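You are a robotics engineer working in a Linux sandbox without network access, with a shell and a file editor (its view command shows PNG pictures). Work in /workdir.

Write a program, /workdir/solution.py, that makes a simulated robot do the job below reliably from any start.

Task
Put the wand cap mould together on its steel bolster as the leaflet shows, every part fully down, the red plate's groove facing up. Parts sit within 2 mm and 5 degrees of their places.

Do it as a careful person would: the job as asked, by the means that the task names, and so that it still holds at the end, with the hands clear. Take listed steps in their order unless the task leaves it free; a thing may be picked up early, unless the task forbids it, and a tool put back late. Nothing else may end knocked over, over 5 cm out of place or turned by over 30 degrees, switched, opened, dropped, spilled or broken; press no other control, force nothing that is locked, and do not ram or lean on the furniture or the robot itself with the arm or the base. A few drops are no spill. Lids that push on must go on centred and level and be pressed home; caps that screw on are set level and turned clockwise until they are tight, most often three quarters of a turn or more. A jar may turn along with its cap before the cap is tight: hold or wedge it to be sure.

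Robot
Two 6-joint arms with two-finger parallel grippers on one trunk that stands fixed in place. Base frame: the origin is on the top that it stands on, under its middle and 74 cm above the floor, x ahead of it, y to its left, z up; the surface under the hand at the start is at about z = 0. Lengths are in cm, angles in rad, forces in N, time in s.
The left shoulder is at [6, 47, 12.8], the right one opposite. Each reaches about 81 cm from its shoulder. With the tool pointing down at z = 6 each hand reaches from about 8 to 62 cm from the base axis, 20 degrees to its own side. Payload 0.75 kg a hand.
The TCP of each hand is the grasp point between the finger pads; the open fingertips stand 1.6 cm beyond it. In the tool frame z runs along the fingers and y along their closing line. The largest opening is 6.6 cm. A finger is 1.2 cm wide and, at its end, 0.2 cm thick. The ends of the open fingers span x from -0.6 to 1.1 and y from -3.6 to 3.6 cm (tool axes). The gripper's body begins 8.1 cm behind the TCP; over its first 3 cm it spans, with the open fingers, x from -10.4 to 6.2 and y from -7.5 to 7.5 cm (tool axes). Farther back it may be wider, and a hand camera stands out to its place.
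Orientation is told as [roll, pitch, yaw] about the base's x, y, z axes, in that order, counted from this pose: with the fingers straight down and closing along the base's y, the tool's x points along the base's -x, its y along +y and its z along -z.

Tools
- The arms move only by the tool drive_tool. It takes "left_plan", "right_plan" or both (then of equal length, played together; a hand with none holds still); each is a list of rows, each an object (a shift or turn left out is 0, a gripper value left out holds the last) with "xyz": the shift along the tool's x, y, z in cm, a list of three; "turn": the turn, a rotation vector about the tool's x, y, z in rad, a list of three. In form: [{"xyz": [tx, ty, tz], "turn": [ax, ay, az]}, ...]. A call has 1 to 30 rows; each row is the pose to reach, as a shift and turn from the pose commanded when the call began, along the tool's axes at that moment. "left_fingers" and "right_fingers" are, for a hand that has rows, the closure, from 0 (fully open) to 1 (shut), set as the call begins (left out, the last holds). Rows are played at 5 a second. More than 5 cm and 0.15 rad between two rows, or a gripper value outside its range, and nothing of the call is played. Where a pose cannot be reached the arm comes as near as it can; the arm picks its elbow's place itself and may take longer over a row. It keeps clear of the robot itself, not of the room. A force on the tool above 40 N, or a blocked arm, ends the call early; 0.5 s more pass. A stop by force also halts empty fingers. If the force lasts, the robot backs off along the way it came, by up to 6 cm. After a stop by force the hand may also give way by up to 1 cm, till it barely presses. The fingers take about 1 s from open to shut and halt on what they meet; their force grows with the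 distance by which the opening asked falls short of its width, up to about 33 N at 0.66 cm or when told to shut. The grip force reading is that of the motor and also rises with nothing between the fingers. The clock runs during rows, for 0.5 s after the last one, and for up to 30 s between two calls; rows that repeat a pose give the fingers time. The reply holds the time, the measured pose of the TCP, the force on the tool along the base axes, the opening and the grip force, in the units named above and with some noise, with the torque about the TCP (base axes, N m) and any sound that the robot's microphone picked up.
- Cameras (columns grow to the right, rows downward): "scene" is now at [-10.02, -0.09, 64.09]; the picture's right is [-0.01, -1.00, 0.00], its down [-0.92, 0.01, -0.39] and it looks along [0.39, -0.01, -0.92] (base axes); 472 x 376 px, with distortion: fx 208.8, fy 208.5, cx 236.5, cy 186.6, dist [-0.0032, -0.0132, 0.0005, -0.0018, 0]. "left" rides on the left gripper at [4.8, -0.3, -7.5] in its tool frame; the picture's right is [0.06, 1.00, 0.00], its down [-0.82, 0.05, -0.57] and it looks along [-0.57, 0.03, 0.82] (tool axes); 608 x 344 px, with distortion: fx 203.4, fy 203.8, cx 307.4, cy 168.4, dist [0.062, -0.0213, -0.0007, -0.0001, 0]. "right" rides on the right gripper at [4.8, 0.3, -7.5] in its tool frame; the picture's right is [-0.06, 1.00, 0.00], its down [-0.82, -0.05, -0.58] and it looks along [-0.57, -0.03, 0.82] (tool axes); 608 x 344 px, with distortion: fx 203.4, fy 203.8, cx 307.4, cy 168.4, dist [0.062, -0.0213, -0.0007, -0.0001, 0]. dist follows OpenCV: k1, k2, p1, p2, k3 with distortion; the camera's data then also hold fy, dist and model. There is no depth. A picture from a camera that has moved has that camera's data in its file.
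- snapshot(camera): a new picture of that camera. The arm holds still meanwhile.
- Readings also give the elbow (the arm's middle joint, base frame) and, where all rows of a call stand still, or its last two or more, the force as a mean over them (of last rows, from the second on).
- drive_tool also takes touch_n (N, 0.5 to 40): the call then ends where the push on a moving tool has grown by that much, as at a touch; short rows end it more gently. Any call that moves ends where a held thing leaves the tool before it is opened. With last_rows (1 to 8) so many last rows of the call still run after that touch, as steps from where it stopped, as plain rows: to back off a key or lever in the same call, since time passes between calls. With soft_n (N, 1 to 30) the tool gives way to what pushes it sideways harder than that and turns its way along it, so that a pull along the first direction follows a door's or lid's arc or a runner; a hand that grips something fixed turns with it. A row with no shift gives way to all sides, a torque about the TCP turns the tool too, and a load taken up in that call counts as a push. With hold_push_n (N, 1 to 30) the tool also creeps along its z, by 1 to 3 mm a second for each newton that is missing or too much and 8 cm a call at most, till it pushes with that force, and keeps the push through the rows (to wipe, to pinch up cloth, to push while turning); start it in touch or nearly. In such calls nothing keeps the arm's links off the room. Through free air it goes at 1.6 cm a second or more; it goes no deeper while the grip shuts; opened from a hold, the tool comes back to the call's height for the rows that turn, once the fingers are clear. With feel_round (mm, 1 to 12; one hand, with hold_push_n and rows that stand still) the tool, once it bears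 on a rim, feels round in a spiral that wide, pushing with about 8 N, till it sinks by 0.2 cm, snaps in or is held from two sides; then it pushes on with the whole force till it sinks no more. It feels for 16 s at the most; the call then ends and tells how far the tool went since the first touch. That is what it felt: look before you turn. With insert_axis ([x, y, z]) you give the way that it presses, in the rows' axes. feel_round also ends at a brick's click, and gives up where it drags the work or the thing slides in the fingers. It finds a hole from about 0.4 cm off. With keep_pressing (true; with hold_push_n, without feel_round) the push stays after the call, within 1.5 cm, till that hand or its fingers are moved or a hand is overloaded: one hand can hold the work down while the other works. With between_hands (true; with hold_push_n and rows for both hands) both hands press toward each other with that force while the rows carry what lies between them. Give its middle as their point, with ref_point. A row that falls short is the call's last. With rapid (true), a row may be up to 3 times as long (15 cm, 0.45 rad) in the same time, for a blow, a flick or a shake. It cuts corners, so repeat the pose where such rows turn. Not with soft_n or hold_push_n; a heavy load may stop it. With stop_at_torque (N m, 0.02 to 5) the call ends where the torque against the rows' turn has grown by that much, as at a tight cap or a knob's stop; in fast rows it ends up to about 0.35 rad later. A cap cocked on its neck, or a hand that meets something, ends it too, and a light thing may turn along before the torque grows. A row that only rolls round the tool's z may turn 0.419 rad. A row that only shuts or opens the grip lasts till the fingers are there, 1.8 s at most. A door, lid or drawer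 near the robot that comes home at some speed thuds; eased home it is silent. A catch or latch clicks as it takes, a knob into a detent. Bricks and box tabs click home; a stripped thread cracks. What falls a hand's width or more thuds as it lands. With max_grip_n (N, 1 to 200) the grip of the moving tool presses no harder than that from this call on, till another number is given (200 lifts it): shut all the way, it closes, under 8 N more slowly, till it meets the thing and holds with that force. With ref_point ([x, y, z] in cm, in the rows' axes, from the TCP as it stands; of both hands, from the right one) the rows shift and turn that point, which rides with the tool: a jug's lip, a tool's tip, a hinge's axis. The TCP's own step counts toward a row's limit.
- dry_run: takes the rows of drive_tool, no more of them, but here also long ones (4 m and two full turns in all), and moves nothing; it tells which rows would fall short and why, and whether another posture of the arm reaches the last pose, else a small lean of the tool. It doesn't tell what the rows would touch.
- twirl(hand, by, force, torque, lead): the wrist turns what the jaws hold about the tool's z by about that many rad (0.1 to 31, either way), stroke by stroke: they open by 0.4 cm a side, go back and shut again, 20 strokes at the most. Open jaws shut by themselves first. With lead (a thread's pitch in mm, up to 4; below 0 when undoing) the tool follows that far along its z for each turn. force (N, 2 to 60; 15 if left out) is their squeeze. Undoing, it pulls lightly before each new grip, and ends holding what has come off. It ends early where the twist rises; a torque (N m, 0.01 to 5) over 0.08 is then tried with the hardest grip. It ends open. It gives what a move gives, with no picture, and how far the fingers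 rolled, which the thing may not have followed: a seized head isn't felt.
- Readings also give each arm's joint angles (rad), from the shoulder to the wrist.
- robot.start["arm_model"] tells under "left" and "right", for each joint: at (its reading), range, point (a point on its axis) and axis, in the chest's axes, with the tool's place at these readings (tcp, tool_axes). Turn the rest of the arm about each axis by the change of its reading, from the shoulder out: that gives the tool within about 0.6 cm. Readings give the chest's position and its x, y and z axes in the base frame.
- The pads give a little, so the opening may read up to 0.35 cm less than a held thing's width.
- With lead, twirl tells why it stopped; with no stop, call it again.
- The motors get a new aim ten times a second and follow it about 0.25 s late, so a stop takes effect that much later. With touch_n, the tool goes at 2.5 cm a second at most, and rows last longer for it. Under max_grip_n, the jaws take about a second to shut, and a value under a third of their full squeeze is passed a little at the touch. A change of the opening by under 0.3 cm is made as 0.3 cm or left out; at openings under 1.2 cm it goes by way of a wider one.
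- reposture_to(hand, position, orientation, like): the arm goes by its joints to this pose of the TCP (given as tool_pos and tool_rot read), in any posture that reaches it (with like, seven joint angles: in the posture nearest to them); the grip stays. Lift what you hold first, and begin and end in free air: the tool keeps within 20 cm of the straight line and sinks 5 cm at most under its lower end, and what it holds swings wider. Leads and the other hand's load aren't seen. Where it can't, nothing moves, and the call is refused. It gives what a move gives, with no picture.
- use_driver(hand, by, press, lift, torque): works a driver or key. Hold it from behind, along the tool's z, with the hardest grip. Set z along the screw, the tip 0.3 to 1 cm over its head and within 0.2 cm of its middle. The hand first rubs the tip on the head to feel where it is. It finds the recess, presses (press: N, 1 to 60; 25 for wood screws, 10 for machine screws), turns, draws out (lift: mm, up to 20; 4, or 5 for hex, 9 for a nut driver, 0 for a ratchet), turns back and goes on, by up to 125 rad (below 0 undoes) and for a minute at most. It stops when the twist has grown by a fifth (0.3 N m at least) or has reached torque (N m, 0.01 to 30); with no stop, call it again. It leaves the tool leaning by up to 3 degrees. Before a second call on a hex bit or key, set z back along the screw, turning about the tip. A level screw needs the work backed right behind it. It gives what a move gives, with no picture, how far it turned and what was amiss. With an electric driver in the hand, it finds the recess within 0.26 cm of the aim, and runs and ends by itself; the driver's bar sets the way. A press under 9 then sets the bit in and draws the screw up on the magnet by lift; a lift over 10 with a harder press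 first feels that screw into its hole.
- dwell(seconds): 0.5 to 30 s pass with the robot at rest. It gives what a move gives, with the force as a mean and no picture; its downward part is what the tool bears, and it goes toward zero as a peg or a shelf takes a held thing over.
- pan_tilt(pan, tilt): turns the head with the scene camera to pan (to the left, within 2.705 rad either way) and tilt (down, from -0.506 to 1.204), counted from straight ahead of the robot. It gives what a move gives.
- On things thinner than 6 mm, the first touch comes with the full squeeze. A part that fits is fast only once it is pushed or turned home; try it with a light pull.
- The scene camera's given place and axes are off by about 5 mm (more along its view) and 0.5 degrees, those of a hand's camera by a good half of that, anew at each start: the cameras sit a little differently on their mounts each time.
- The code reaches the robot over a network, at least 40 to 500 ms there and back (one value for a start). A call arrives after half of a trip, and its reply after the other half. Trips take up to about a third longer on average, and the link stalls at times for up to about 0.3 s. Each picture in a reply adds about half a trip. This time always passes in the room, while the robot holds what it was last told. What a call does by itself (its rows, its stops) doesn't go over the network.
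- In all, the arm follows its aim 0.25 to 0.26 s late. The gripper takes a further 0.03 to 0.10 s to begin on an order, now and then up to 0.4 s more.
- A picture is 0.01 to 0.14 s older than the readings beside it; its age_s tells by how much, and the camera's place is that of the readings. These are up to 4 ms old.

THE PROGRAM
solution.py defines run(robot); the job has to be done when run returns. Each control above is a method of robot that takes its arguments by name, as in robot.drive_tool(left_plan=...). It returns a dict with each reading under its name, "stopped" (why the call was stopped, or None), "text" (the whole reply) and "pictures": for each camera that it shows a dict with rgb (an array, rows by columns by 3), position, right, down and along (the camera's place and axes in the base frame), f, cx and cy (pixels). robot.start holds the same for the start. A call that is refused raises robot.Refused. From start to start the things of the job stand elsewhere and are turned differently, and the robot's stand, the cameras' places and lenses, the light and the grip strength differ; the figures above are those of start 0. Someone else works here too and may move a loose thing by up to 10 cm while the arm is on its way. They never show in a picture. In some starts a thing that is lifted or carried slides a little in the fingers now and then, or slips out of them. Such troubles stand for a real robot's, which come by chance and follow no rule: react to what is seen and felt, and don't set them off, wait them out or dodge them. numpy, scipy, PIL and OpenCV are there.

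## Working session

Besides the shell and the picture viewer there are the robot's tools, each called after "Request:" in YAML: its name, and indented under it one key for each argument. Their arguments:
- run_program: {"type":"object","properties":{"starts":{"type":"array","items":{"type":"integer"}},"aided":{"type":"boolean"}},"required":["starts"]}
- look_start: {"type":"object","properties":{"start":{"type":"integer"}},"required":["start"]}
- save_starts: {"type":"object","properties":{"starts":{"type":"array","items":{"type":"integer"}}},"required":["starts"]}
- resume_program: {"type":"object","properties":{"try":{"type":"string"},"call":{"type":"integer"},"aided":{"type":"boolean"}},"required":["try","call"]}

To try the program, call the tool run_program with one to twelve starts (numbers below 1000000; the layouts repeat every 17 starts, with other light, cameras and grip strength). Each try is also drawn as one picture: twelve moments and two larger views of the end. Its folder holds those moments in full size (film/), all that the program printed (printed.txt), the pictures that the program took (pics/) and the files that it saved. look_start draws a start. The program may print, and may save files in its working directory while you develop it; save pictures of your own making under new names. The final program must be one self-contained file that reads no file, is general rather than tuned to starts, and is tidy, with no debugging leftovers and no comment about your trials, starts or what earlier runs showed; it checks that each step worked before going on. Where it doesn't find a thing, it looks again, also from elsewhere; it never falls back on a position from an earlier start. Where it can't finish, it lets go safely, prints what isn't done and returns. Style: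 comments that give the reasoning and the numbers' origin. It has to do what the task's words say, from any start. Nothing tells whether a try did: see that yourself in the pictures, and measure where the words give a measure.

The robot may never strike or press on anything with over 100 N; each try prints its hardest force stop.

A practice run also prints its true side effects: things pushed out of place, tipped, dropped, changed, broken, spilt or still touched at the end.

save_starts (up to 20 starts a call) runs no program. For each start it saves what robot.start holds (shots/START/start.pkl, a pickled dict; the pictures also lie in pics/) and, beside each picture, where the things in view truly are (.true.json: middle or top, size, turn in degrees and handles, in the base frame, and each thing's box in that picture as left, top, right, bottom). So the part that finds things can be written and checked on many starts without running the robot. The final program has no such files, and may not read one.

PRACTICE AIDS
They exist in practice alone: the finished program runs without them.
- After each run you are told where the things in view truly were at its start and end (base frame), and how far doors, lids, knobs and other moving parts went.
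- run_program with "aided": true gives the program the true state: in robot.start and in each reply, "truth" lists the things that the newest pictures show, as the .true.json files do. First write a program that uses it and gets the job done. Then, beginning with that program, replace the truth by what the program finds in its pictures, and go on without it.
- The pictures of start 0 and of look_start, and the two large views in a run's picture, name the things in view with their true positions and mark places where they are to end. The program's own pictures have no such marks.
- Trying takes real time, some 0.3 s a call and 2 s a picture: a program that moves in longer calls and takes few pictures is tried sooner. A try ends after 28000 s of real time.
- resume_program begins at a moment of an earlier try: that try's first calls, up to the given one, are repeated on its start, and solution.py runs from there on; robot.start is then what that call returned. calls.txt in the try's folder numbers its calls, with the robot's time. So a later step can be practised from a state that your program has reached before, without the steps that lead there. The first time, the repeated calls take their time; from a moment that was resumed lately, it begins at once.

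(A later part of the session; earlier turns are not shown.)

```bash
cd /workdir && cat src/p2_vision.py src/p4_world.py
```

```text
# ----------------------------------------------------------------------------------------------
# Fitting shapes to the edges in a picture
# ----------------------------------------------------------------------------------------------

BORDER = 60         # the widest search, in pixels


def edge_directions(image):
    gx, gy = cv2.Sobel(image, -1, 1, 0) / 8, cv2.Sobel(image, -1, 0, 1) / 8
    field = np.dstack([(gx * gx - gy * gy).sum(2), 2 * (gx * gy).sum(2)])
    return field / (np.linalg.norm(field, axis=2, keepdims=True) + 0.03 ** 2)


def doubled(normals):
    """Directions as doubled angles, so that an edge counts the same whichever side is lighter."""
    return np.stack([normals[..., 0] ** 2 - normals[..., 1] ** 2, 2 * normals.prod(-1)], -1).astype(np.float32)


def camera_pose(picture):
    axes = np.c_[picture['right'], picture['down'], picture['along']]
    return frame(Rotation.from_matrix(axes).as_matrix(), picture['position'])


class View:
    """A picture with its camera, and the fingers that stand in it."""

    def __init__(self, picture, pose, fingers=()):
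        self.picture, self.rgb, self.pose, self.fingers = picture, picture['rgb'], pose, list(fingers)
        self.size = np.array(self.rgb.shape[1::-1])
        self.focus = np.array([picture['f'], picture.get('fy', picture['f'])])
        self.centre = np.array([picture['cx'], picture['cy']])
        self.lens = np.array(picture.get('dist', np.zeros(5)), float)
        self.explained = np.zeros(self.rgb.shape[:2], np.float32)       # 1 along the edges of known things

    @cached_property
    def log(self):
        """In logarithms an edge is as strong in the shade as in the light; the 25 keeps grain down."""
        return cv2.GaussianBlur(np.log(self.rgb.astype(np.float32) + 25), (0, 0), 0.7)

    @cached_property
    def directions(self):
        """Per pixel, the direction of the edge there as a doubled angle, weighted by its clarity."""
        return edge_directions(self.log)

    @cached_property
    def soft_directions(self):
        return np.pad(cv2.GaussianBlur(self.directions, (0, 0), 1.3), ((BORDER, BORDER), (BORDER, BORDER), (0, 0)))

    @cached_property
    def tones(self):
        """The tone of each pixel.  The mat is told by its green."""
        L = np.log(cv2.GaussianBlur(self.rgb.astype(np.float32), (0, 0), 0.7) + 5)
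        tones = np.dstack([L.mean(2), L[..., 0] - L[..., 1], L[..., 2] - L[..., 1]])
        green = (tones[..., 0] > 3.5) & (tones[..., 1] < -0.25) & (np.abs(tones[..., 2] + 0.22) < 0.2)
        return tones - (np.median(tones[green], axis=0) if green.mean() > 0.01 else np.float32([4.7, -0.46, -0.17]))

    def shift_by(self, T):
        self.pose, self.fingers = T @ self.pose, [(solid, T @ pose) for solid, pose in self.fingers]

    def likeness(self, tone):
        """How like the tone each pixel is, from 0 to 1.  Strong colours scatter more."""
        scatter = np.float32([0.4] + [0.08 + 0.2 * math.hypot(tone[1] - 0.44, tone[2] - 0.14)] * 2)
        return np.exp(-0.5 * (((self.tones - np.float32(tone)) / scatter) ** 2).sum(2))

    def silhouette(self, bodies):
        mask = np.zeros(self.rgb.shape[:2], np.uint8)
        for solid, pose in bodies:
            corners = moved(pose, solid.corners)
            if moved(inverse(self.pose), corners)[:, 2].min() > 1:
                cv2.fillConvexPoly(mask, cv2.convexHull(self.pixels(corners).round().astype(np.int32)), 1)
        return mask > 0

    def pixels(self, points):
        P = moved(inverse(self.pose), points)
        depth = np.maximum(P[..., 2], 1e-3)
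        x, y = P[..., 0] / depth, P[..., 1] / depth
        k1, k2, p1, p2, k3 = self.lens
        r = np.minimum(x * x + y * y, 3.3)      # beyond the picture's corners the polynomial folds back
        return np.stack([x * k + 2 * p1 * x * y + p2 * (r + 2 * x * x),
                         y * k + 2 * p2 * x * y + p1 * (r + 2 * y * y)], -1) * self.focus + self.centre

    def ground(self, pixels, height):
        """The points at the given height that the pixels show."""
        flat = ((np.array(pixels, float) - self.centre) / self.focus).reshape(-1, 1, 2)
        flat = cv2.undistortPoints(flat, np.eye(3), self.lens).reshape(-1, 2)
        rays = np.c_[flat, np.ones(len(flat))] @ self.pose[:3, :3].T
        return self.pose[:3, 3] + rays * ((height - self.pose[2, 3]) / np.minimum(rays[:, 2:], -1e-3))

    def inside(self, pixels):
        return ((pixels > 3) & (pixels < self.size - 4)).all(-1)

    def sample(self, image, pixels):
        grid = pixels.reshape(-1, pixels.shape[-2], 2).astype(np.float32)
        values = cv2.remap(image, grid, None, cv2.INTER_LINEAR, borderMode=cv2.BORDER_REPLICATE)
        return values.reshape(pixels.shape[:-1] + image.shape[2:])

    def visible(self, points, others, own=()):
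        """Which points are in the picture and hidden neither by their own thing nor by another."""
        seen, eye = self.inside(self.pixels(points)), self.pose[:3, 3]
        middle = points.mean(0)
        way, wide = middle - eye, np.linalg.norm(points - middle, axis=1).max()
        for bodies, margin in ((own, -0.03), (others, 0.08), (self.fingers, 0.12)):
            for solid, pose in bodies:
                centre = moved(pose, solid.middle) - eye
                if seen.any() and length(centre - way * min(1, max(0, centre @ way / (way @ way)))) < solid.radius + wide + 0.2:
                    back = inverse(pose)
                    seen[seen] = ~solid.hides(moved(back, eye), moved(back, points[seen]), margin)
        return seen

    def edges(self, shape, pose, others):
        """The shape's edge points that this view can see, in the shape's own frame."""
        found = []
        for part, place, own in shape.parts:
            edges = part.edges(moved(inverse(pose @ place), self.pose[:3, 3]))
            edges = np.c_[moved(place, edges[:, :3]), edges[:, 3:] @ place[:3, :3].T]
            own = [(solid, pose @ where) for solid, where in own]
            found.append(edges[self.visible(moved(pose, edges[:, :3]), others, own)])
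        return np.vstack(found)

    def trace(self, edges, pose, offsets=0):
        """Where edge points fall in the picture, and the unit normals of the edges there."""
        at = self.pixels(moved(pose, edges[:, :3]) + offsets)
        along = unit(self.pixels(moved(pose, edges[:, :3] + 0.01 * edges[:, 3:]) + offsets) - at)
        return at, along[..., ::-1] * (1, -1)

    def nearest_edges(self, at, normals, reach):
        """Along each normal: how far the likeliest edge is, and how clear it is (0 to 1)."""
        steps = np.arange(-reach - 1, reach + 1.01, 0.5)
        points = at[:, None] + steps[:, None] * normals[:, None]
        along = normals[:, None, ::-1] * (1, -1)
        profile = sum(self.sample(self.log, points + k * along) for k in (-1, 0, 1)) / 3
        slope = np.linalg.norm(profile[:, 2:] - profile[:, :-2], axis=2)
        peak = (slope[:, 1:-1] >= slope[:, :-2]) & (slope[:, 1:-1] > slope[:, 2:])
        merit = peak * np.sqrt(slope[:, 1:-1]) * np.exp(-0.85 * (steps[2:-2] / reach) ** 2)
        best, rows = merit.argmax(1), np.arange(len(at))
        a, b, c = (slope[rows, best + k] for k in range(3))
        distance = steps[best + 2] + 0.25 * (a - c) / np.minimum(a - 2 * b + c, -1e-6)
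        return distance, np.clip(b / 0.08, 0, 1) * peak.any(1)

    def best_shift(self, at, normals, reach):
        """The shift of the picture, up to reach pixels, at which most edge points find an edge."""
        total, n = 0, 2 * reach + 1
        for (x, y), direction in zip(np.round(at).astype(int) + BORDER - reach, doubled(normals)):
            total = total + self.soft_directions[y:y + n, x:x + n] @ direction
        y, x = np.unravel_index(total.argmax(), total.shape)
        return total.max() / (len(at) + 20), np.array([x, y]) - reach

    def knots(self):
        """Pixels round which edges run in all directions, as they do round a small part."""
        field = self.directions * (1 - cv2.dilate(self.silhouette(self.fingers).astype(np.uint8), np.ones((9, 9))))[..., None]
        mixed = cv2.GaussianBlur(np.linalg.norm(field, axis=2), (0, 0), 6) - np.linalg.norm(cv2.GaussianBlur(field, (0, 0), 6), axis=2)
        return np.argwhere((mixed == cv2.dilate(mixed, np.ones((17, 17)))) & (mixed > 0.33))[:, ::-1]

    def agreement(self, shape, pose, others):
        """How well the picture's edges run along those of a turned part: weighted sums, and their
        weights, for its two ends and two sides.  Rims within its outline are faint and count less."""
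        edges = self.edges(shape, pose, others)
        if len(edges) < 25:
            return np.zeros((2, 4))
        eye = moved(inverse(pose), self.pose[:3, 3])
        within = np.any([solid.hides(eye, 2 * edges[:, :3] - eye, -0.07) for solid in shape.solids], axis=0)
        at, normals = self.trace(edges, pose)
        foot, top = self.pixels(moved(pose, [(0, 0, 0), (0, 0, shape.height)]))
        outward = normals * np.sign(((at - (foot + top) / 2) * normals).sum(1, keepdims=True))
        quarters = np.round((np.arctan2(*outward.T) - math.atan2(*(top - foot))) / (math.pi / 2)).astype(int) % 4
        at = at[None] + self.best_shift(at, normals, 4)[1]
        weights = np.where(within, 0.3, 1) * (1 - self.sample(self.explained, at)[0])
        agree = (self.sample(self.directions, at)[0] * doubled(normals)).sum(1)
        return np.array([np.bincount(quarters, weights * agree, 4), np.bincount(quarters, weights, 4)])


class Fit:
    """A pose found in pictures.  support is the share of the visible edge points that lie on an
    edge; information is the inverse covariance that the pictures alone give the pose."""

    def __init__(self, pose, support=0.0, count=0, information=np.zeros((6, 6))):
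        self.pose, self.support, self.count, self.information = pose, support, count, information


# Edge points scatter by 0.3 px, but neighbours share their errors: each is counted as 1 px.
def pull(targets, pose, expected, stiffness, tolerance):
    """Moves the pose till its edge points lie on their targets, tied to the expected pose."""
    for _ in range(3):
        information, force = np.zeros((6, 6)), np.zeros(6)
        for view, points, goals, normals, weights in targets:
            at = view.pixels(moved(pose, points))
            misses = ((goals - at) * normals).sum(1)
            nudged = view.pixels(moved(pose, points + 1e-3 * np.eye(3)[:, None]))
            slopes = ((nudged - at) * normals).sum(2).T / 1e-3
            J = np.c_[slopes, np.cross(points, slopes)]
            w = weights / (1 + (misses / tolerance) ** 2)
            information += J.T @ (J * w[:, None])
            force += J.T @ (w * misses)
        force += stiffness @ step_of(inverse(pose) @ expected)
        pose = pose @ motion(np.linalg.solve(information + stiffness, force))
    return pose, information


def spread(deviations, about=np.eye(4)):
    """The stiffness that ties a pose to its expectation, from the standard deviations of its
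    shifts along, and turns about, the axes of a frame within the shape."""
    back = about[:3, :3].T
    lever = np.block([[back, back @ np.cross(np.eye(3), about[:3, 3]).T], [np.zeros((3, 3)), back]])
    return lever.T @ np.diag(np.array(deviations, float) ** -2) @ lever


def fit(views, shape, expected, stiffness, others=(), reaches=(4, 3, 2, 1.5), start=None):
    """Fits the shape to the edges within reach of where it is expected."""
    pose = expected if start is None else start
    result = Fit(pose)
    for k, reach in enumerate(reaches):
        if k < 3:
            seen = [(view, view.edges(shape, pose, others)) for view in views]
            seen = [(view, edges) for view, edges in seen if len(edges) >= 8]
        if not seen:
            return Fit(expected)
        targets = []
        for view, edges in seen:
            at, normals = view.trace(edges, pose)
            distance, clarity = view.nearest_edges(at, normals, reach)
            targets.append((view, edges[:, :3], at + distance[:, None] * normals, normals, clarity))
        pose, information = pull(targets, pose, expected, stiffness, reach / 3)
        hits = np.concatenate([clarity * (np.abs(((goals - view.pixels(moved(pose, points))) * normals).sum(1)) < 0.8)
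                               for view, points, goals, normals, clarity in targets])
        result = Fit(pose, hits.mean(), len(hits), information)
    return result


def search(view, shape, expected, stiffness, others, reach, variants=(np.eye(4),)):
    """Like fit, for a shape that may be up to reach pixels from where it is expected."""
    best = None
    for variant in variants:
        pose = expected @ variant
        edges = view.edges(shape, pose, others)
        if len(edges) >= 8:
            at, normals = view.trace(edges, pose)
            score, offset = view.best_shift(at, normals, reach)
            if best is None or score > best[0]:
                best = score, pose, (view, edges[:, :3], at + offset, normals, np.ones(len(at)))
    if best is None:
        return Fit(expected)
    start = pull([best[2]], best[1], expected, stiffness, 1e3)[0]
    return fit([view], shape, expected, stiffness, others, (6, 4, 3, 2, 1.5) if reach > 20 else (4, 3, 2, 1.5), start)


def scan(view, shape, likeness, attitude, yaws):
    """The place and yaw, anywhere on the table, at which a slab best matches in colour and edges."""
    places = np.array(list(itertools.product(np.arange(2, 66, 0.5), np.arange(-58, 58, 0.5), [0])))

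    def colour(points, places):
        return view.sample(likeness, view.pixels(points + places[:, None])).mean(1)

    near = cv2.dilate(cv2.blur(likeness, (3, 3)), np.ones((13, 13), np.uint8))
    middles = view.sample(near, view.pixels(moved(attitude, (0, 0, shape.height)) + places[:, None]))[:, 0]
    places = places[middles >= 0.5 * middles.max()]
    best = 0.0, np.eye(4)
    for pose in (turn('z', yaw) @ attitude for yaw in yaws):
        colours = colour(moved(pose, shape.face), places) - 0.7 * colour(moved(pose, shape.outer), places)
        few = np.argsort(-colours)[:150]
        at, normals = view.trace(shape.outline[::len(shape.outline) // 90], pose, places[few, None])
        scores = colours[few] + (view.sample(view.soft_directions, at + BORDER) * doubled(normals)).sum(2).mean(1)
        best = max(best, (scores.max(), shift(*places[few[scores.argmax()]]) @ pose), key=lambda option: option[0])
    return best


# ----------------------------------------------------------------------------------------------
# Calibration
# ----------------------------------------------------------------------------------------------

class Calibration:
    """Finds the arms' errors and the places of the flat things that best explain all sightings."""

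    def __init__(self, arms):
        self.arms, self.sightings = list(arms), []
        self.marks = {}         # thing -> the Thing that stands for it where it lay when it was sighted

    def count(self, arm):
        return sum(sighting[0] is arm for sighting in self.sightings)

    def add(self, arm, view, thing, found):
        mark = self.marks.setdefault(thing, Thing(thing.shape, thing.pose))
        # No single picture is trusted beyond 0.3 mm and 0.1 degrees: the model is no better.
        covariance = np.linalg.inv(found.information + 1e-3 * np.eye(6)) + np.diag([0.03] * 3 + [0.002] * 3) ** 2
        self.sightings.append((arm, arm.q, arm.load, mark, inverse(view.pose) @ found.pose, np.linalg.inv(covariance)))

    def forget(self, thing):
        self.marks.pop(thing, None)

    def solve(self):
        marks = list(dict.fromkeys(sighting[3] for sighting in self.sightings))
        n = len(ERROR_SIZES)
        first = n * len(self.arms)
        for _ in range(3):
            H = np.diag(np.r_[np.tile(ERROR_SIZES, len(self.arms)), np.tile([1.0, 1.0, 0.05], len(marks))] ** -2)
            g = np.r_[np.concatenate([-arm.errors / ERROR_SIZES ** 2 for arm in self.arms]), np.zeros(3 * len(marks))]
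            for k, (arm, q, load, mark, seen, weight) in enumerate(self.sightings):
                camera, twists = arm.camera(q, load)
                pose = camera @ seen
                miss = step_of(inverse(pose) @ mark.pose)
                J = np.zeros((6, len(g)))
                a, m = n * self.arms.index(arm), first + 3 * marks.index(mark)
                J[:3, a:a + n] = ((twists[:, :3] + np.cross(twists[:, 3:], pose[:3, 3])) @ pose[:3, :3]).T
                J[3:, a:a + n] = (twists[:, 3:] @ pose[:3, :3]).T
                J[[0, 1, 5], [m, m + 1, m + 2]] = -1
                weight = weight / math.sqrt(1 + miss @ weight @ miss / 12)      # a wrong fit must not rule
                H += J.T @ weight @ J
                g += J.T @ weight @ miss
            step = np.linalg.solve(H, g)
            for k, arm in enumerate(self.arms):
                arm.errors += step[n * k:n * k + n]
            for mark, (x, y, yaw) in zip(marks, step[first:].reshape(-1, 3)):
                mark.pose = mark.pose @ lying_at(x, y, 0, yaw)
        for thing, mark in self.marks.items():
            thing.pose = mark.pose
```

```bash
cd /workdir && cat src/p3_arm.py src/p5_plan.py
```

```text
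# ----------------------------------------------------------------------------------------------
# The arms
# ----------------------------------------------------------------------------------------------

# Links and joint ranges as in robot.start["arm_model"]: waist, shoulder, elbow, forearm roll,
# wrist pitch, tool roll.  The upper arm is bent by BEND at the elbow.  The ranges leave room
# for the joints' lag and keep away from the stretched elbow and wrist; past a waist angle of
# 1.35, dry_run reports that the arm would meet the robot's body.
UPPER_ARM, FOREARM, HAND, BEND = 30.594, 30.0, 20.0, 0.1974
LOWEST = np.array([-1.3, -1.6, 0.45, -2.4, 0.2, -3.0])
HIGHEST = np.array([1.335, 1.18, 2.95, 2.4, 2.15, 3.0])
DOWN = frame(np.diag([-1.0, 1.0, -1.0]))        # the tool's axes at roll = pitch = yaw = 0

# The joints are springs with friction.  Measured from commands against readings: stiffness in
# N m / rad, half the dead band in rad, and how far the arm's own weight pulls each joint, in rad
# for each kg m that it bears.
STIFFNESS = np.array([100, 115, 200, 33, 67, 60])
DEAD_BAND = np.array([0.003, 0.010, 0.007, 0.003, 0.004, 0.004])
DEAD_BAND_GROWTH = np.array([0, 0.013, 0.002, 0, 0, 0])
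DROOP = np.array([0, 0.032, 0, 0.05, 0.05, 0])
# How far each kind of error may be expected to go: the joints' zeros (rad), the give of shoulder,
# elbow and wrist that the motors do not see (rad / kg m), the arm's foot, and the camera's mount.
ERROR_SIZES = np.array([0.04] * 6 + [0.03, 0.06, 0.2] + [0.3] * 3 + [0.01] * 3 + [0.03] * 3 + [0.004] * 3)


def tool_at(x, y, z, yaw=0.0, lean=0.0):
    """A tool pose; a positive lean puts the wrist toward the hand camera's side."""
    return lying_at(x, y, z, yaw) @ turn('y', -lean) @ DOWN


def leeway(q):
    """How far the joints are from the nearest end of their ranges."""
    return min((q - LOWEST).min(), (HIGHEST - q).min())


def twists_about(T):
    """The six small motions along and about the axes of T, as rows (velocity at the origin, spin)."""
    axes = T[:3, :3].T
    return np.block([[axes, np.zeros((3, 3))], [np.cross(T[:3, 3], axes), axes]])


class Arm:
    """One arm: its kinematics, its calibration, and a driver that makes up for the joints' lag."""

    def __init__(self, robot, side):
        self.robot, self.side = robot, side
        self.mirror = -1 if side == 'left' else 1
        self.shoulder = shift(6, -47 * self.mirror, 12.8)
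        self.errors = np.zeros(len(ERROR_SIZES))
        self.load = 0.0
        self.held, self.grip = None, None       # the thing in the fingers and its pose in the tool frame
        self.read(robot.start)
        self.picture = picture = robot.start['pictures'][side]
        self.told_mount = inverse(self.chain(self.q)[-1]) @ camera_pose(picture)
        self.mount = self.told_mount
        self.find_mount(picture)
        # For each joint: the estimated offset of its command and its dead band, and their covariance.
        self.slack = np.c_[np.zeros(6), DEAD_BAND]
        self.doubt = np.array([np.diag([0.005, 0.002]) ** 2] * 6)
        self.heading = np.zeros(6)
        self.aim = self.q + 0.6 * self.lag(self.q, self.heading)       # friction holds part of the droop

    def find_mount(self, picture):
        """The camera sits some millimetres off its nominal place; the open fingers show by how much."""
        found = search(View(picture, self.told_mount), FingerEdges(), np.eye(4), spread([0.3] * 3 + [0.003] * 3, self.told_mount),
                       (), 22, [shift(z=z) for z in (-0.5, 0, 0.5)])
        self.mount_found = found.support > 0.85
        if self.mount_found:
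            self.mount = inverse(found.pose) @ self.told_mount

    # Kinematics

    def chain(self, q):
        """The frames of the six joints and of the tool, for ideal links."""
        waist = self.shoulder @ turn('z', self.mirror * q[0])
        upper = waist @ turn('y', q[1] + BEND)
        elbow = upper @ shift(z=UPPER_ARM) @ turn('y', q[2] - BEND)
        forearm = elbow @ shift(z=FOREARM) @ turn('z', self.mirror * q[3])
        wrist = forearm @ turn('y', q[4])
        tool = wrist @ shift(z=HAND) @ turn('z', self.mirror * q[5])
        return waist, upper, elbow, forearm, wrist, tool

    def unchain(self, tool):
        """The joint angles that put the ideal tool there, or as near as the stretched arm gets."""
        x, y, z = tool[:3, 3] - tool[:3, 2] * HAND - self.shoulder[:3, 3]
        cosine = (x * x + y * y + z * z - UPPER_ARM ** 2 - FOREARM ** 2) / (2 * UPPER_ARM * FOREARM)
        waist, knee = math.atan2(y, x), math.acos(min(1.0, max(-1.0, cosine)))
        upper = math.atan2(math.hypot(x, y), z) - math.atan2(FOREARM * math.sin(knee), UPPER_ARM + FOREARM * math.cos(knee))
        M = (turn('z', waist) @ turn('y', upper + knee))[:3, :3].T @ tool[:3, :3]
        return np.array([self.mirror * waist, upper - BEND, knee + BEND, self.mirror * math.atan2(M[1, 2], M[0, 2]),
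                         math.acos(min(1.0, max(-1.0, M[2, 2]))), self.mirror * math.atan2(M[2, 1], -M[2, 0])])

    def moments(self, q, load):
        """The kg m that gravity puts on each joint: of the arm's own weight, and of the load."""
        upper, fore = math.sin(q[1] + BEND), math.sin(q[1] + q[2])
        hand = fore * math.cos(q[4]) + math.cos(q[1] + q[2]) * math.sin(q[4]) * math.cos(q[3])
        roll, pitch = fore * math.sin(q[4]) * -math.sin(q[3]), hand
        own = np.array([0, 0.63 * upper + 0.35 * fore + 0.09 * hand, 0.35 * fore + 0.09 * hand, 0.09 * roll, 0.09 * pitch, 0])
        return own, load * np.array([0, 0.31 * upper + 0.3 * fore + 0.21 * hand, 0.3 * fore + 0.21 * hand, 0.21 * roll, 0.21 * pitch, 0])

    def true_angles(self, q, load):
        angles = q + self.errors[:6]
        angles[[1, 2, 4]] += self.errors[6:9] * sum(self.moments(q, load))[[1, 2, 4]]
        return angles

    def foot(self):
        return self.shoulder @ motion(self.errors[9:15]) @ inverse(self.shoulder)

    def tool(self, q=None):
        """Where the tool truly is at these readings."""
        return self.foot() @ self.chain(self.true_angles(self.q if q is None else q, self.load))[-1]

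    def angles_for(self, tool, load=None):
        """The readings at which the tool truly is there."""
        load = self.load if load is None else load
        q = wanted = self.unchain(inverse(self.foot()) @ tool)
        for _ in range(2):
            q = q + wanted - self.true_angles(q, load)
        return q

    def joint_twists(self, frames):
        spins = np.array([T[:3, k] for T, k in zip(frames, (2, 1, 1, 2, 1, 2))])
        spins[[0, 3, 5]] *= self.mirror
        return np.c_[np.cross([T[:3, 3] for T in frames], spins), spins]

    def firmness(self):
        """The N with which a blocked tool presses for each cm that it is commanded further down:
        about 10 over the mould, but 50 near the shoulder.  The 2.2 is from the force readings."""
        frames = self.chain(self.q)
        twists = self.joint_twists(frames)
        levers = (twists[:, :3] + np.cross(twists[:, 3:], frames[-1][:3, 3])) / 100
        return 2.2 * np.linalg.inv(levers.T @ (levers / STIFFNESS[:, None]))[2, 2] / 100

    def camera(self, q, load):
        """Where the camera truly is, and the twist that each of the errors gives it."""
        frames = self.foot() @ self.chain(self.true_angles(q, load))
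        tips = frames[-1] @ shift(z=TIP)
        joints = self.joint_twists(frames)
        give = joints[[1, 2, 4]] * sum(self.moments(q, load))[[1, 2, 4], None]
        pose = tips @ motion(self.errors[15:]) @ shift(z=-TIP) @ self.mount
        return pose, np.vstack([joints, give, twists_about(self.shoulder), twists_about(tips)])

    def look(self):
        picture = self.robot.snapshot(camera=self.side)['pictures'][self.side]
        if not self.mount_found and self.opening > OPEN - 0.05:
            self.find_mount(picture)
        self.q = self.unchain(camera_pose(picture) @ inverse(self.told_mount))
        return self.view_of(picture)

    def view_of(self, picture):
        note('look', self.side, self.q, self.load, self.opening, self.errors.copy(), self.mount)
        return View(picture, self.camera(self.q, self.load)[0], finger_bodies(self.tool(), self.opening))

    def preview(self, q):
        """The view that the hand would have at these readings; only its geometry counts."""
        return View(self.picture, self.camera(q, self.load)[0], finger_bodies(self.tool(q), self.opening))

    # Driving

    def read(self, reply):
        rotation = Rotation.from_euler('xyz', reply[self.side + '_tool_rot']).as_matrix()
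        self.q = self.unchain(frame(rotation, reply[self.side + '_tool_pos']) @ DOWN)
        self.opening, self.posture = reply[self.side + '_gripper_width'], reply[self.side + '_joint angles']

    def lag(self, q, heading):
        """How far the command has to lead each joint at q to move it along its heading."""
        own, load = self.moments(q, self.load)
        band = self.slack[:, 1] + DEAD_BAND_GROWTH * np.abs(own + load)
        return self.slack[:, 0] + heading * band - DROOP * own - 9.8 * load / STIFFNESS

    def plan_of(self, aims):
        back = inverse(self.chain(self.aim)[-1])
        rows, spin = [], np.zeros(3)
        for aim in aims:
            step = step_of(back @ self.chain(aim)[-1])
            # Past half a turn the rotation vector has to grow on rather than flip.
            spin = min(step[3:], step[3:] - 2 * math.pi * unit(step[3:]), key=lambda v: length(v - spin))
            rows.append({'xyz': step[:3].tolist(), 'turn': spin.tolist()})
        return {self.side + '_plan': rows}

    def can_follow(self, path):
        """Asks the robot whether the path keeps clear of its own body and its other arm."""
        path = [path[k] for k in np.unique(np.linspace(0, len(path) - 1, 24).round().astype(int))]
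        reply = self.robot.dry_run(**self.plan_of([q + self.lag(q, 0) for q in path]))
        return not any('fall short' in key for key in reply)

    def send(self, aims, **options):
        """Plays the commanded joint angles as rows, in steps of under 5 cm and 0.15 rad."""
        rows, last = [], self.aim
        for aim in aims:
            step = step_of(inverse(self.chain(last)[-1]) @ self.chain(aim)[-1])
            count = int(max(length(step[:3]) / 4.5, length(step[3:]) / 0.13)) + 1
            rows += list(np.linspace(last, aim, count + 1)[1:])
            last = aim
        for k in range(0, len(rows), 22):       # 22 rows turn by less than half a turn
            reply = self.robot.drive_tool(**self.plan_of(rows[k:k + 22]), **options)
            self.read(reply)
            self.aim = rows[k:k + 22][-1]
            short = [str(reply[key]) for key in reply if 'out of reach' in key]
            if reply['stopped'] or short:
                # The robot has dropped the rest of the rows and commands about where it stands.
                self.aim, self.heading = self.q.copy(), np.zeros(6)
                self.doubt[:, 0, 0] += 0.005 ** 2
                raise Trouble(f"the {self.side} arm was stopped: {reply['stopped'] or short[0]}")

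    def anchor(self):
        """Rows count from the last command, which no reading tells.  Only reposture_to takes an
        absolute pose, so it is used, in free air and on the spot, to make that command known."""
        self.heading, self.slack[:, 0] = np.zeros(6), 0
        self.aim = self.q + self.lag(self.q, self.heading)
        pose = self.chain(self.aim)[-1] @ DOWN
        self.read(self.robot.reposture_to(hand=self.side, position=pose[:3, 3].tolist(), like=list(self.posture),
                                          orientation=Rotation.from_matrix(pose[:3, :3]).as_euler('xyz').tolist()))
        self.doubt = np.array([np.diag([0.003, 0.002]) ** 2] * 6)

    def follow(self, path, free=True):
        """Takes the joints along a path of readings.  A joint that need not move keeps its command,
        so that friction holds it.  In free air, what a joint misses corrects the model of its lag."""
        start, at, aims = self.q, self.q, []
        used = np.zeros(6, bool)
        for goal in path:
            moves = np.abs(goal - at) > 0.0007
            heading = np.where(moves, np.sign(goal - at), self.heading)
            if not aims and (heading != self.heading).any():
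                aims.append(np.where(moves, at + self.lag(at, 0.8 * heading), self.aim))    # takes up the slack
            self.heading, at, used = heading, np.where(moves, goal, at), used | moves
            aims.append(np.where(used, at + self.lag(at, heading), self.aim))
        self.send(aims + aims[-1:])
        note('follow', self.side, start, at, self.q, self.aim, self.heading, self.slack.copy(), self.load, free)
        travel = np.abs(self.q - start)
        for j in np.flatnonzero(used & free):
            miss = at[j] - self.q[j] + 0.001 * self.heading[j] * (travel[j] < 0.0004)
            self.doubt[j] += np.diag([0.0007 ** 2 + min(0.01 * travel.max(), 0.003) ** 2, 0.0002 ** 2])
            H = np.array([1, self.heading[j]])
            gain = self.doubt[j] @ H / (H @ self.doubt[j] @ H + min(0.0015 + 0.02 * travel[j], 0.004) ** 2)
            self.slack[j] += gain * np.clip(miss, -0.015, 0.015)
            self.doubt[j] -= np.outer(gain, H @ self.doubt[j])

    def move(self, tool, pitch=1.0, free=True):
        """Takes the tool straight there, slowing down toward the end."""
        here = self.tool()
        step = step_of(inverse(here) @ tool)
        count = int(max(length(step[:3]) / pitch, length(step[3:]) / 0.05)) + 2
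        shares = np.sin(np.linspace(0, math.pi / 2, count + 1)[1:])
        self.follow([self.angles_for(here @ motion(step * share)) for share in shares], free)

    def step_down(self, tool, free=True):
        """One short step.  The shoulder never goes back: crossing its dead band, which is worth
        2 cm at the tool, would upset the other joints."""
        q = self.angles_for(tool)
        if self.heading[1] > 0 and q[1] - self.q[1] > -0.012:
            q[1] = max(q[1], self.q[1])
        self.follow([q], free)

    def take(self, thing):
        """Notes the thing as held.  The pads have centred it and turned it parallel to themselves."""
        grip = inverse(self.tool()) @ thing.pose
        across = unit(np.array([0, 1, 0]) - grip[1, 2] * grip[:3, 2]) if thing.shape.round else grip[:3, 1] * np.sign(grip[1, 1])
        grip = shift(*PINCH) @ motion(np.r_[0, 0, 0, np.cross(across, (0, 1, 0))]) @ shift(*-PINCH) @ grip
        self.held, self.grip, self.load = thing, shift(y=-grip[1, 3]) @ grip, thing.shape.mass

    def carried(self, q=None):
        return [(solid, self.tool(q) @ self.grip) for solid in self.held.shape.solids] if self.held else []

    def holds(self):
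        """The pads give, so the opening reads up to 0.35 cm less than the held thing's width."""
        return self.held is not None and self.opening > self.held.shape.width - 0.45

    def set_fingers(self, opening):
        rows = 3 + round(4 * abs(opening - self.opening) / OPEN)
        self.send([self.aim] * rows, **{self.side + '_fingers': float(np.clip(1 - opening / OPEN, 0, 1))})


# ----------------------------------------------------------------------------------------------
# Planning: what stands in the way, how to get somewhere, where to look from, how to grip
# ----------------------------------------------------------------------------------------------

TABLE = (block((-60, 120), (-120, 120), (-5, 0)), np.eye(4))
# The trunk with its foot, and round each shoulder the room that the robot's guard keeps free.
ROBOT = [(drum([(6, 0), (6, 2), (3.5, 3), (3.5, 60)]), np.eye(4))] + [
    (drum([(10.5, 0), (10.5, 17)]), shift(6, y)) for y in (-47, 47)]
FOREARM_SKIN = np.vstack([circle(0, 0, -z, 3.2, 8)[:, :3] for z in np.arange(-3, 16, 2.0)])
HOVER = 4.5         # the open hand takes its last look this far above its grip


def opening_for(shape):
    return min(OPEN, shape.width + 1.4)


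def hand_hold(shape, around, lean, deeper=0.0):
    """The tool's pose in the frame of the shape that it grips."""
    return tool_at(0, 0, shape.hold, around, lean) @ shift(*-PINCH) @ shift(z=deeper)


class Planner:
    def __init__(self, robot):
        self.arms = [Arm(robot, 'right'), Arm(robot, 'left')]
        self.things = []
        self.screens = []       # bodies that stand in the way but are never fitted

    def bodies(self, *but):
        held = [arm.held for arm in self.arms]
        return [body for thing in self.things if thing not in but and thing not in held for body in thing.bodies()]

    def hand_points(self, arm, q, opening, grip=None, shape=None):
        frames = arm.foot() @ arm.chain(arm.true_angles(q, arm.load))
        skin = [PALM_SKIN, finger_skin(opening)] + ([] if grip is None else [moved(grip, shape.skin)])
        return np.vstack([moved(frames[-1], np.vstack(skin)), moved(frames[3], FOREARM_SKIN)])

    def room(self, arm, q, opening, *but):
        """The empty hand's clearance at these joint angles."""
        return clearance(self.hand_points(arm, q, opening), self.bodies(*but) + self.screens + ROBOT + [TABLE])

    # Travelling

    def routes(self, arm, goal):
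        """Joint paths to the goal that keep clear of things, the lowest and shortest first:
        straight up, across, and straight down."""
        bodies = self.bodies() + self.screens + [TABLE]

        def points(q):
            return self.hand_points(arm, q, arm.opening, arm.grip, arm.held and arm.held.shape)

        def raised(q, height):
            rise = max(0.0, height - points(q)[:, 2].min())
            above = arm.angles_for(shift(z=rise) @ arm.tool(q))
            return above if leeway(above) > 0 else q - (0, rise / 50, 0, 0, 0, 0)

        def leg(a, b):
            count = max(np.abs(b - a).max() / 0.09, length((arm.tool(a) - arm.tool(b))[:3, 3]) / 2.5)
            shares = (1 - np.cos(np.linspace(0, math.pi, int(1.3 * count) + 3)[1:])) / 2
            return [a + (b - a) * share for share in shares] if count > 0.05 else []

        def clear(path, room):
            return all(clearance(P, bodies) > room and clearance(P, ROBOT) > -0.5 for P in map(points, path[::2]))

        end = arm.angles_for(goal)
        leaving, arriving = (min(1.8, 0.7 * clearance(points(q), bodies) - 0.1) for q in (arm.q, end))
        if length((arm.tool() - goal)[:3, 3]) < 9 and np.abs(end - arm.q).max() < 0.7:
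            if clear(leg(arm.q, end), min(leaving, arriving)):
                yield leg(arm.q, end) + [end]
        # A loose part that has not been seen stands 4.5 cm high at most, so crossings stay above that.
        for height, inward in (6.5, 0), (10, 0), (10, 0.5), (14, 0), (14, 1), (20, 1):
            a, b = raised(arm.q, height), raised(end, height)
            middle = raised((a + b) / 2 + inward * np.array([0, -0.35, 0.5, 0, -0.15, 0]), height)
            across = leg(a, b) if length(middle - (a + b) / 2) < 0.02 else leg(a, middle) + leg(middle, b)
            if leeway(middle) > -0.01 and clear(across, 1.8) and clear(leg(arm.q, a), leaving) and clear(leg(b, end), arriving):
                yield leg(arm.q, a) + across + leg(b, end) + [end]

    def in_the_way(self, arm):
        return length((arm.tool() - self.rest(arm))[:3, 3]) > 6

    def travel(self, arm, goal):
        for other in self.arms:
            if other is not arm and self.in_the_way(other):
                self.drive(other, self.rest(other))
        self.drive(arm, goal)

    def park(self):
        for arm in self.arms:
            if self.in_the_way(arm):
                self.drive(arm, self.rest(arm))

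    def drive(self, arm, goal):
        for path in itertools.islice(self.routes(arm, goal), 3):
            if arm.can_follow(path):
                return arm.follow(path)
        raise NoWay(f'no clear way for the {arm.side} arm')

    @staticmethod
    def rest(arm):
        """Where an arm waits, out of the other's way and of the scene camera's view of the table."""
        return tool_at(24, -56 * arm.mirror, 22, -0.4 * arm.mirror)

    # Looking

    def vantage(self, arm, point, distance, slant, bearing, around):
        """A tool pose from which the camera sees the point, that far off and about that far from
        straight above, and much of the points around it.  bearing is the wanted way to the camera."""
        options = []
        # The fingers cover the sides of the picture's lower half.
        rays = unit(np.array([(0, -0.1, 1), (0, -0.42, 1), (-0.55, -0.4, 1), (0.55, -0.4, 1)])) @ arm.mount[:3, :3].T
        for yaw, lean, ray in itertools.product(np.arange(-180, 180, 20) * DEG, np.array([-30, -18, -5, 10, 25]) * DEG, rays):
            tool = tool_at(0, 0, 0, yaw, lean)
            way = tool[:3, :3] @ ray
            tool[:3, 3] = point - distance * way - tool[:3, :3] @ arm.mount[:3, 3]
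            q = arm.angles_for(tool)
            if leeway(q) > 0.03:
                cost = 6 * abs(math.acos(-way[2]) - slant) + 1.5 * unit(way[:2]) @ bearing + 2 * max(0, 0.9 - q[2])
                options.append((cost + 0.4 * np.abs(q - arm.q).max() - 5 * arm.preview(q).visible(around, ()).mean(), tool, q))
        for cost, tool, q in sorted(options, key=lambda option: option[0]):
            points = self.hand_points(arm, q, arm.opening)
            if points[:, 2].min() > 5.5 and clearance(points, self.bodies() + self.screens + ROBOT) > 1.6:
                return tool
        raise NoWay(f'the {arm.side} hand has no place to look from')

    # Gripping

    def reach_cost(self, arm, thing, tool, opening, rise, margin=0.15):
        """What speaks against bringing the hand straight down to this pose; None if it cannot be.
        Plans are made with more margin than is asked when they are carried out."""
        low, high = arm.angles_for(tool), arm.angles_for(shift(z=rise) @ tool)
        if min(leeway(low), leeway(high)) < 0.2 * margin - 0.02 or abs(low[5] - high[5]) > 1:
            return None
        if self.room(arm, low, opening, thing) < margin - 0.07:
            return None
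        # The fingertips end just above what the thing rests on; what counts is the room beside them.
        room = min(self.room(arm, low + (high - low) * up / rise, opening, thing) for up in (0.8, 0.5 * rise, rise))
        if room < margin:
            return None
        return (3 * max(0, 0.9 - room) + 2 * max(0, 1.15 - min(low[2], high[2]))
                + 2 * max(0, 0.2 - min(leeway(low), leeway(high))) + 0.05 * abs(low[5]))

    def picks(self, arm, thing, lean):
        """The cheapest way to grip the thing at this lean to its axis, as (cost, hand_hold)."""
        shape, found = thing.shape, []
        level = math.atan2(thing.pose[2, 1], thing.pose[2, 0])      # turned so, the fingers close level
        for around in level + np.arange(0, 360, 15) * DEG if shape.round else (0, math.pi):
            for deeper in (0, -0.2, -0.4, -0.55):
                hold = hand_hold(shape, around, lean, deeper)
                tool = thing.pose @ hold
                if tool[2, 2] > -0.58 or abs(tool[2, 1]) > (0.4 if shape is RING else 0.13):
                    break
                cost = self.reach_cost(arm, thing, tool, opening_for(shape), HOVER)
                if cost is not None:
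                    found.append((cost - 2 * deeper + 3 * abs(tool[2, 1]), hold))
                    break
                if leeway(arm.angles_for(tool)) < 0.01:
                    break
        return min(found, key=lambda option: option[0], default=None)

    def puts(self, arm, thing, grip, goal, rise, margin=0.15):
        """The cheapest of the goal's equal turns about its axis, as (cost, pose)."""
        shape, found = thing.shape, []
        turns = np.arange(0, 360, 15) * DEG if shape.round else (0, math.pi)
        for pose in (goal @ turn('z', angle) for angle in turns):
            tool = pose @ inverse(grip)
            if tool[2, 2] < -0.58 and abs(tool[2, 1]) < 0.2:
                # A part may be let go a little above its place, where the fingers would touch down first.
                lift = max(0.0, goal[2, 3] + shape.sunk + 0.2 - moved(tool, FINGER_TIP[:2])[:, 2].min())
                cost = self.reach_cost(arm, thing, shift(z=lift) @ tool, min(OPEN, shape.width + 0.9), max(rise - lift, 2), margin)
                if cost is not None:
                    found.append((cost, pose))
        return min(found, key=lambda option: option[0], default=None)

    def transfer(self, thing, goal, rise):
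        """The best (arm, hand_hold) that takes the thing from where it is to the goal, or None."""
        found = []
        upright = tilt_of(thing.pose) < 50 * DEG and tilt_of(goal) < 50 * DEG
        # From -12 degrees the camera sees a held part from nearly above, and still sees its lower
        # end.  The flat ring shows how it is tilted only to a slanting look.
        best = 8 if thing.shape is RING else -12
        leans = sorted((-44, -35, -27, -20, -12, -4, 8, 16, 26, 36, 45), key=lambda lean: abs(lean - best)) if upright else range(-175, 180, 5)
        for arm, lean in itertools.product(self.arms, np.array(leans) * DEG):
            cost = 1.5 * abs(lean - best * DEG) * upright + 0.01 * length((thing.pose - arm.shoulder)[:2, 3])
            if found and cost > min(option[0] for option in found):
                continue
            pick = self.picks(arm, thing, lean)
            put = pick and self.puts(arm, thing, inverse(pick[1]), goal, rise)
            if put:
                found.append((cost + pick[0] + put[0], arm, pick[1]))
        return min(found, key=lambda option: option[0])[1:] if found else None
```

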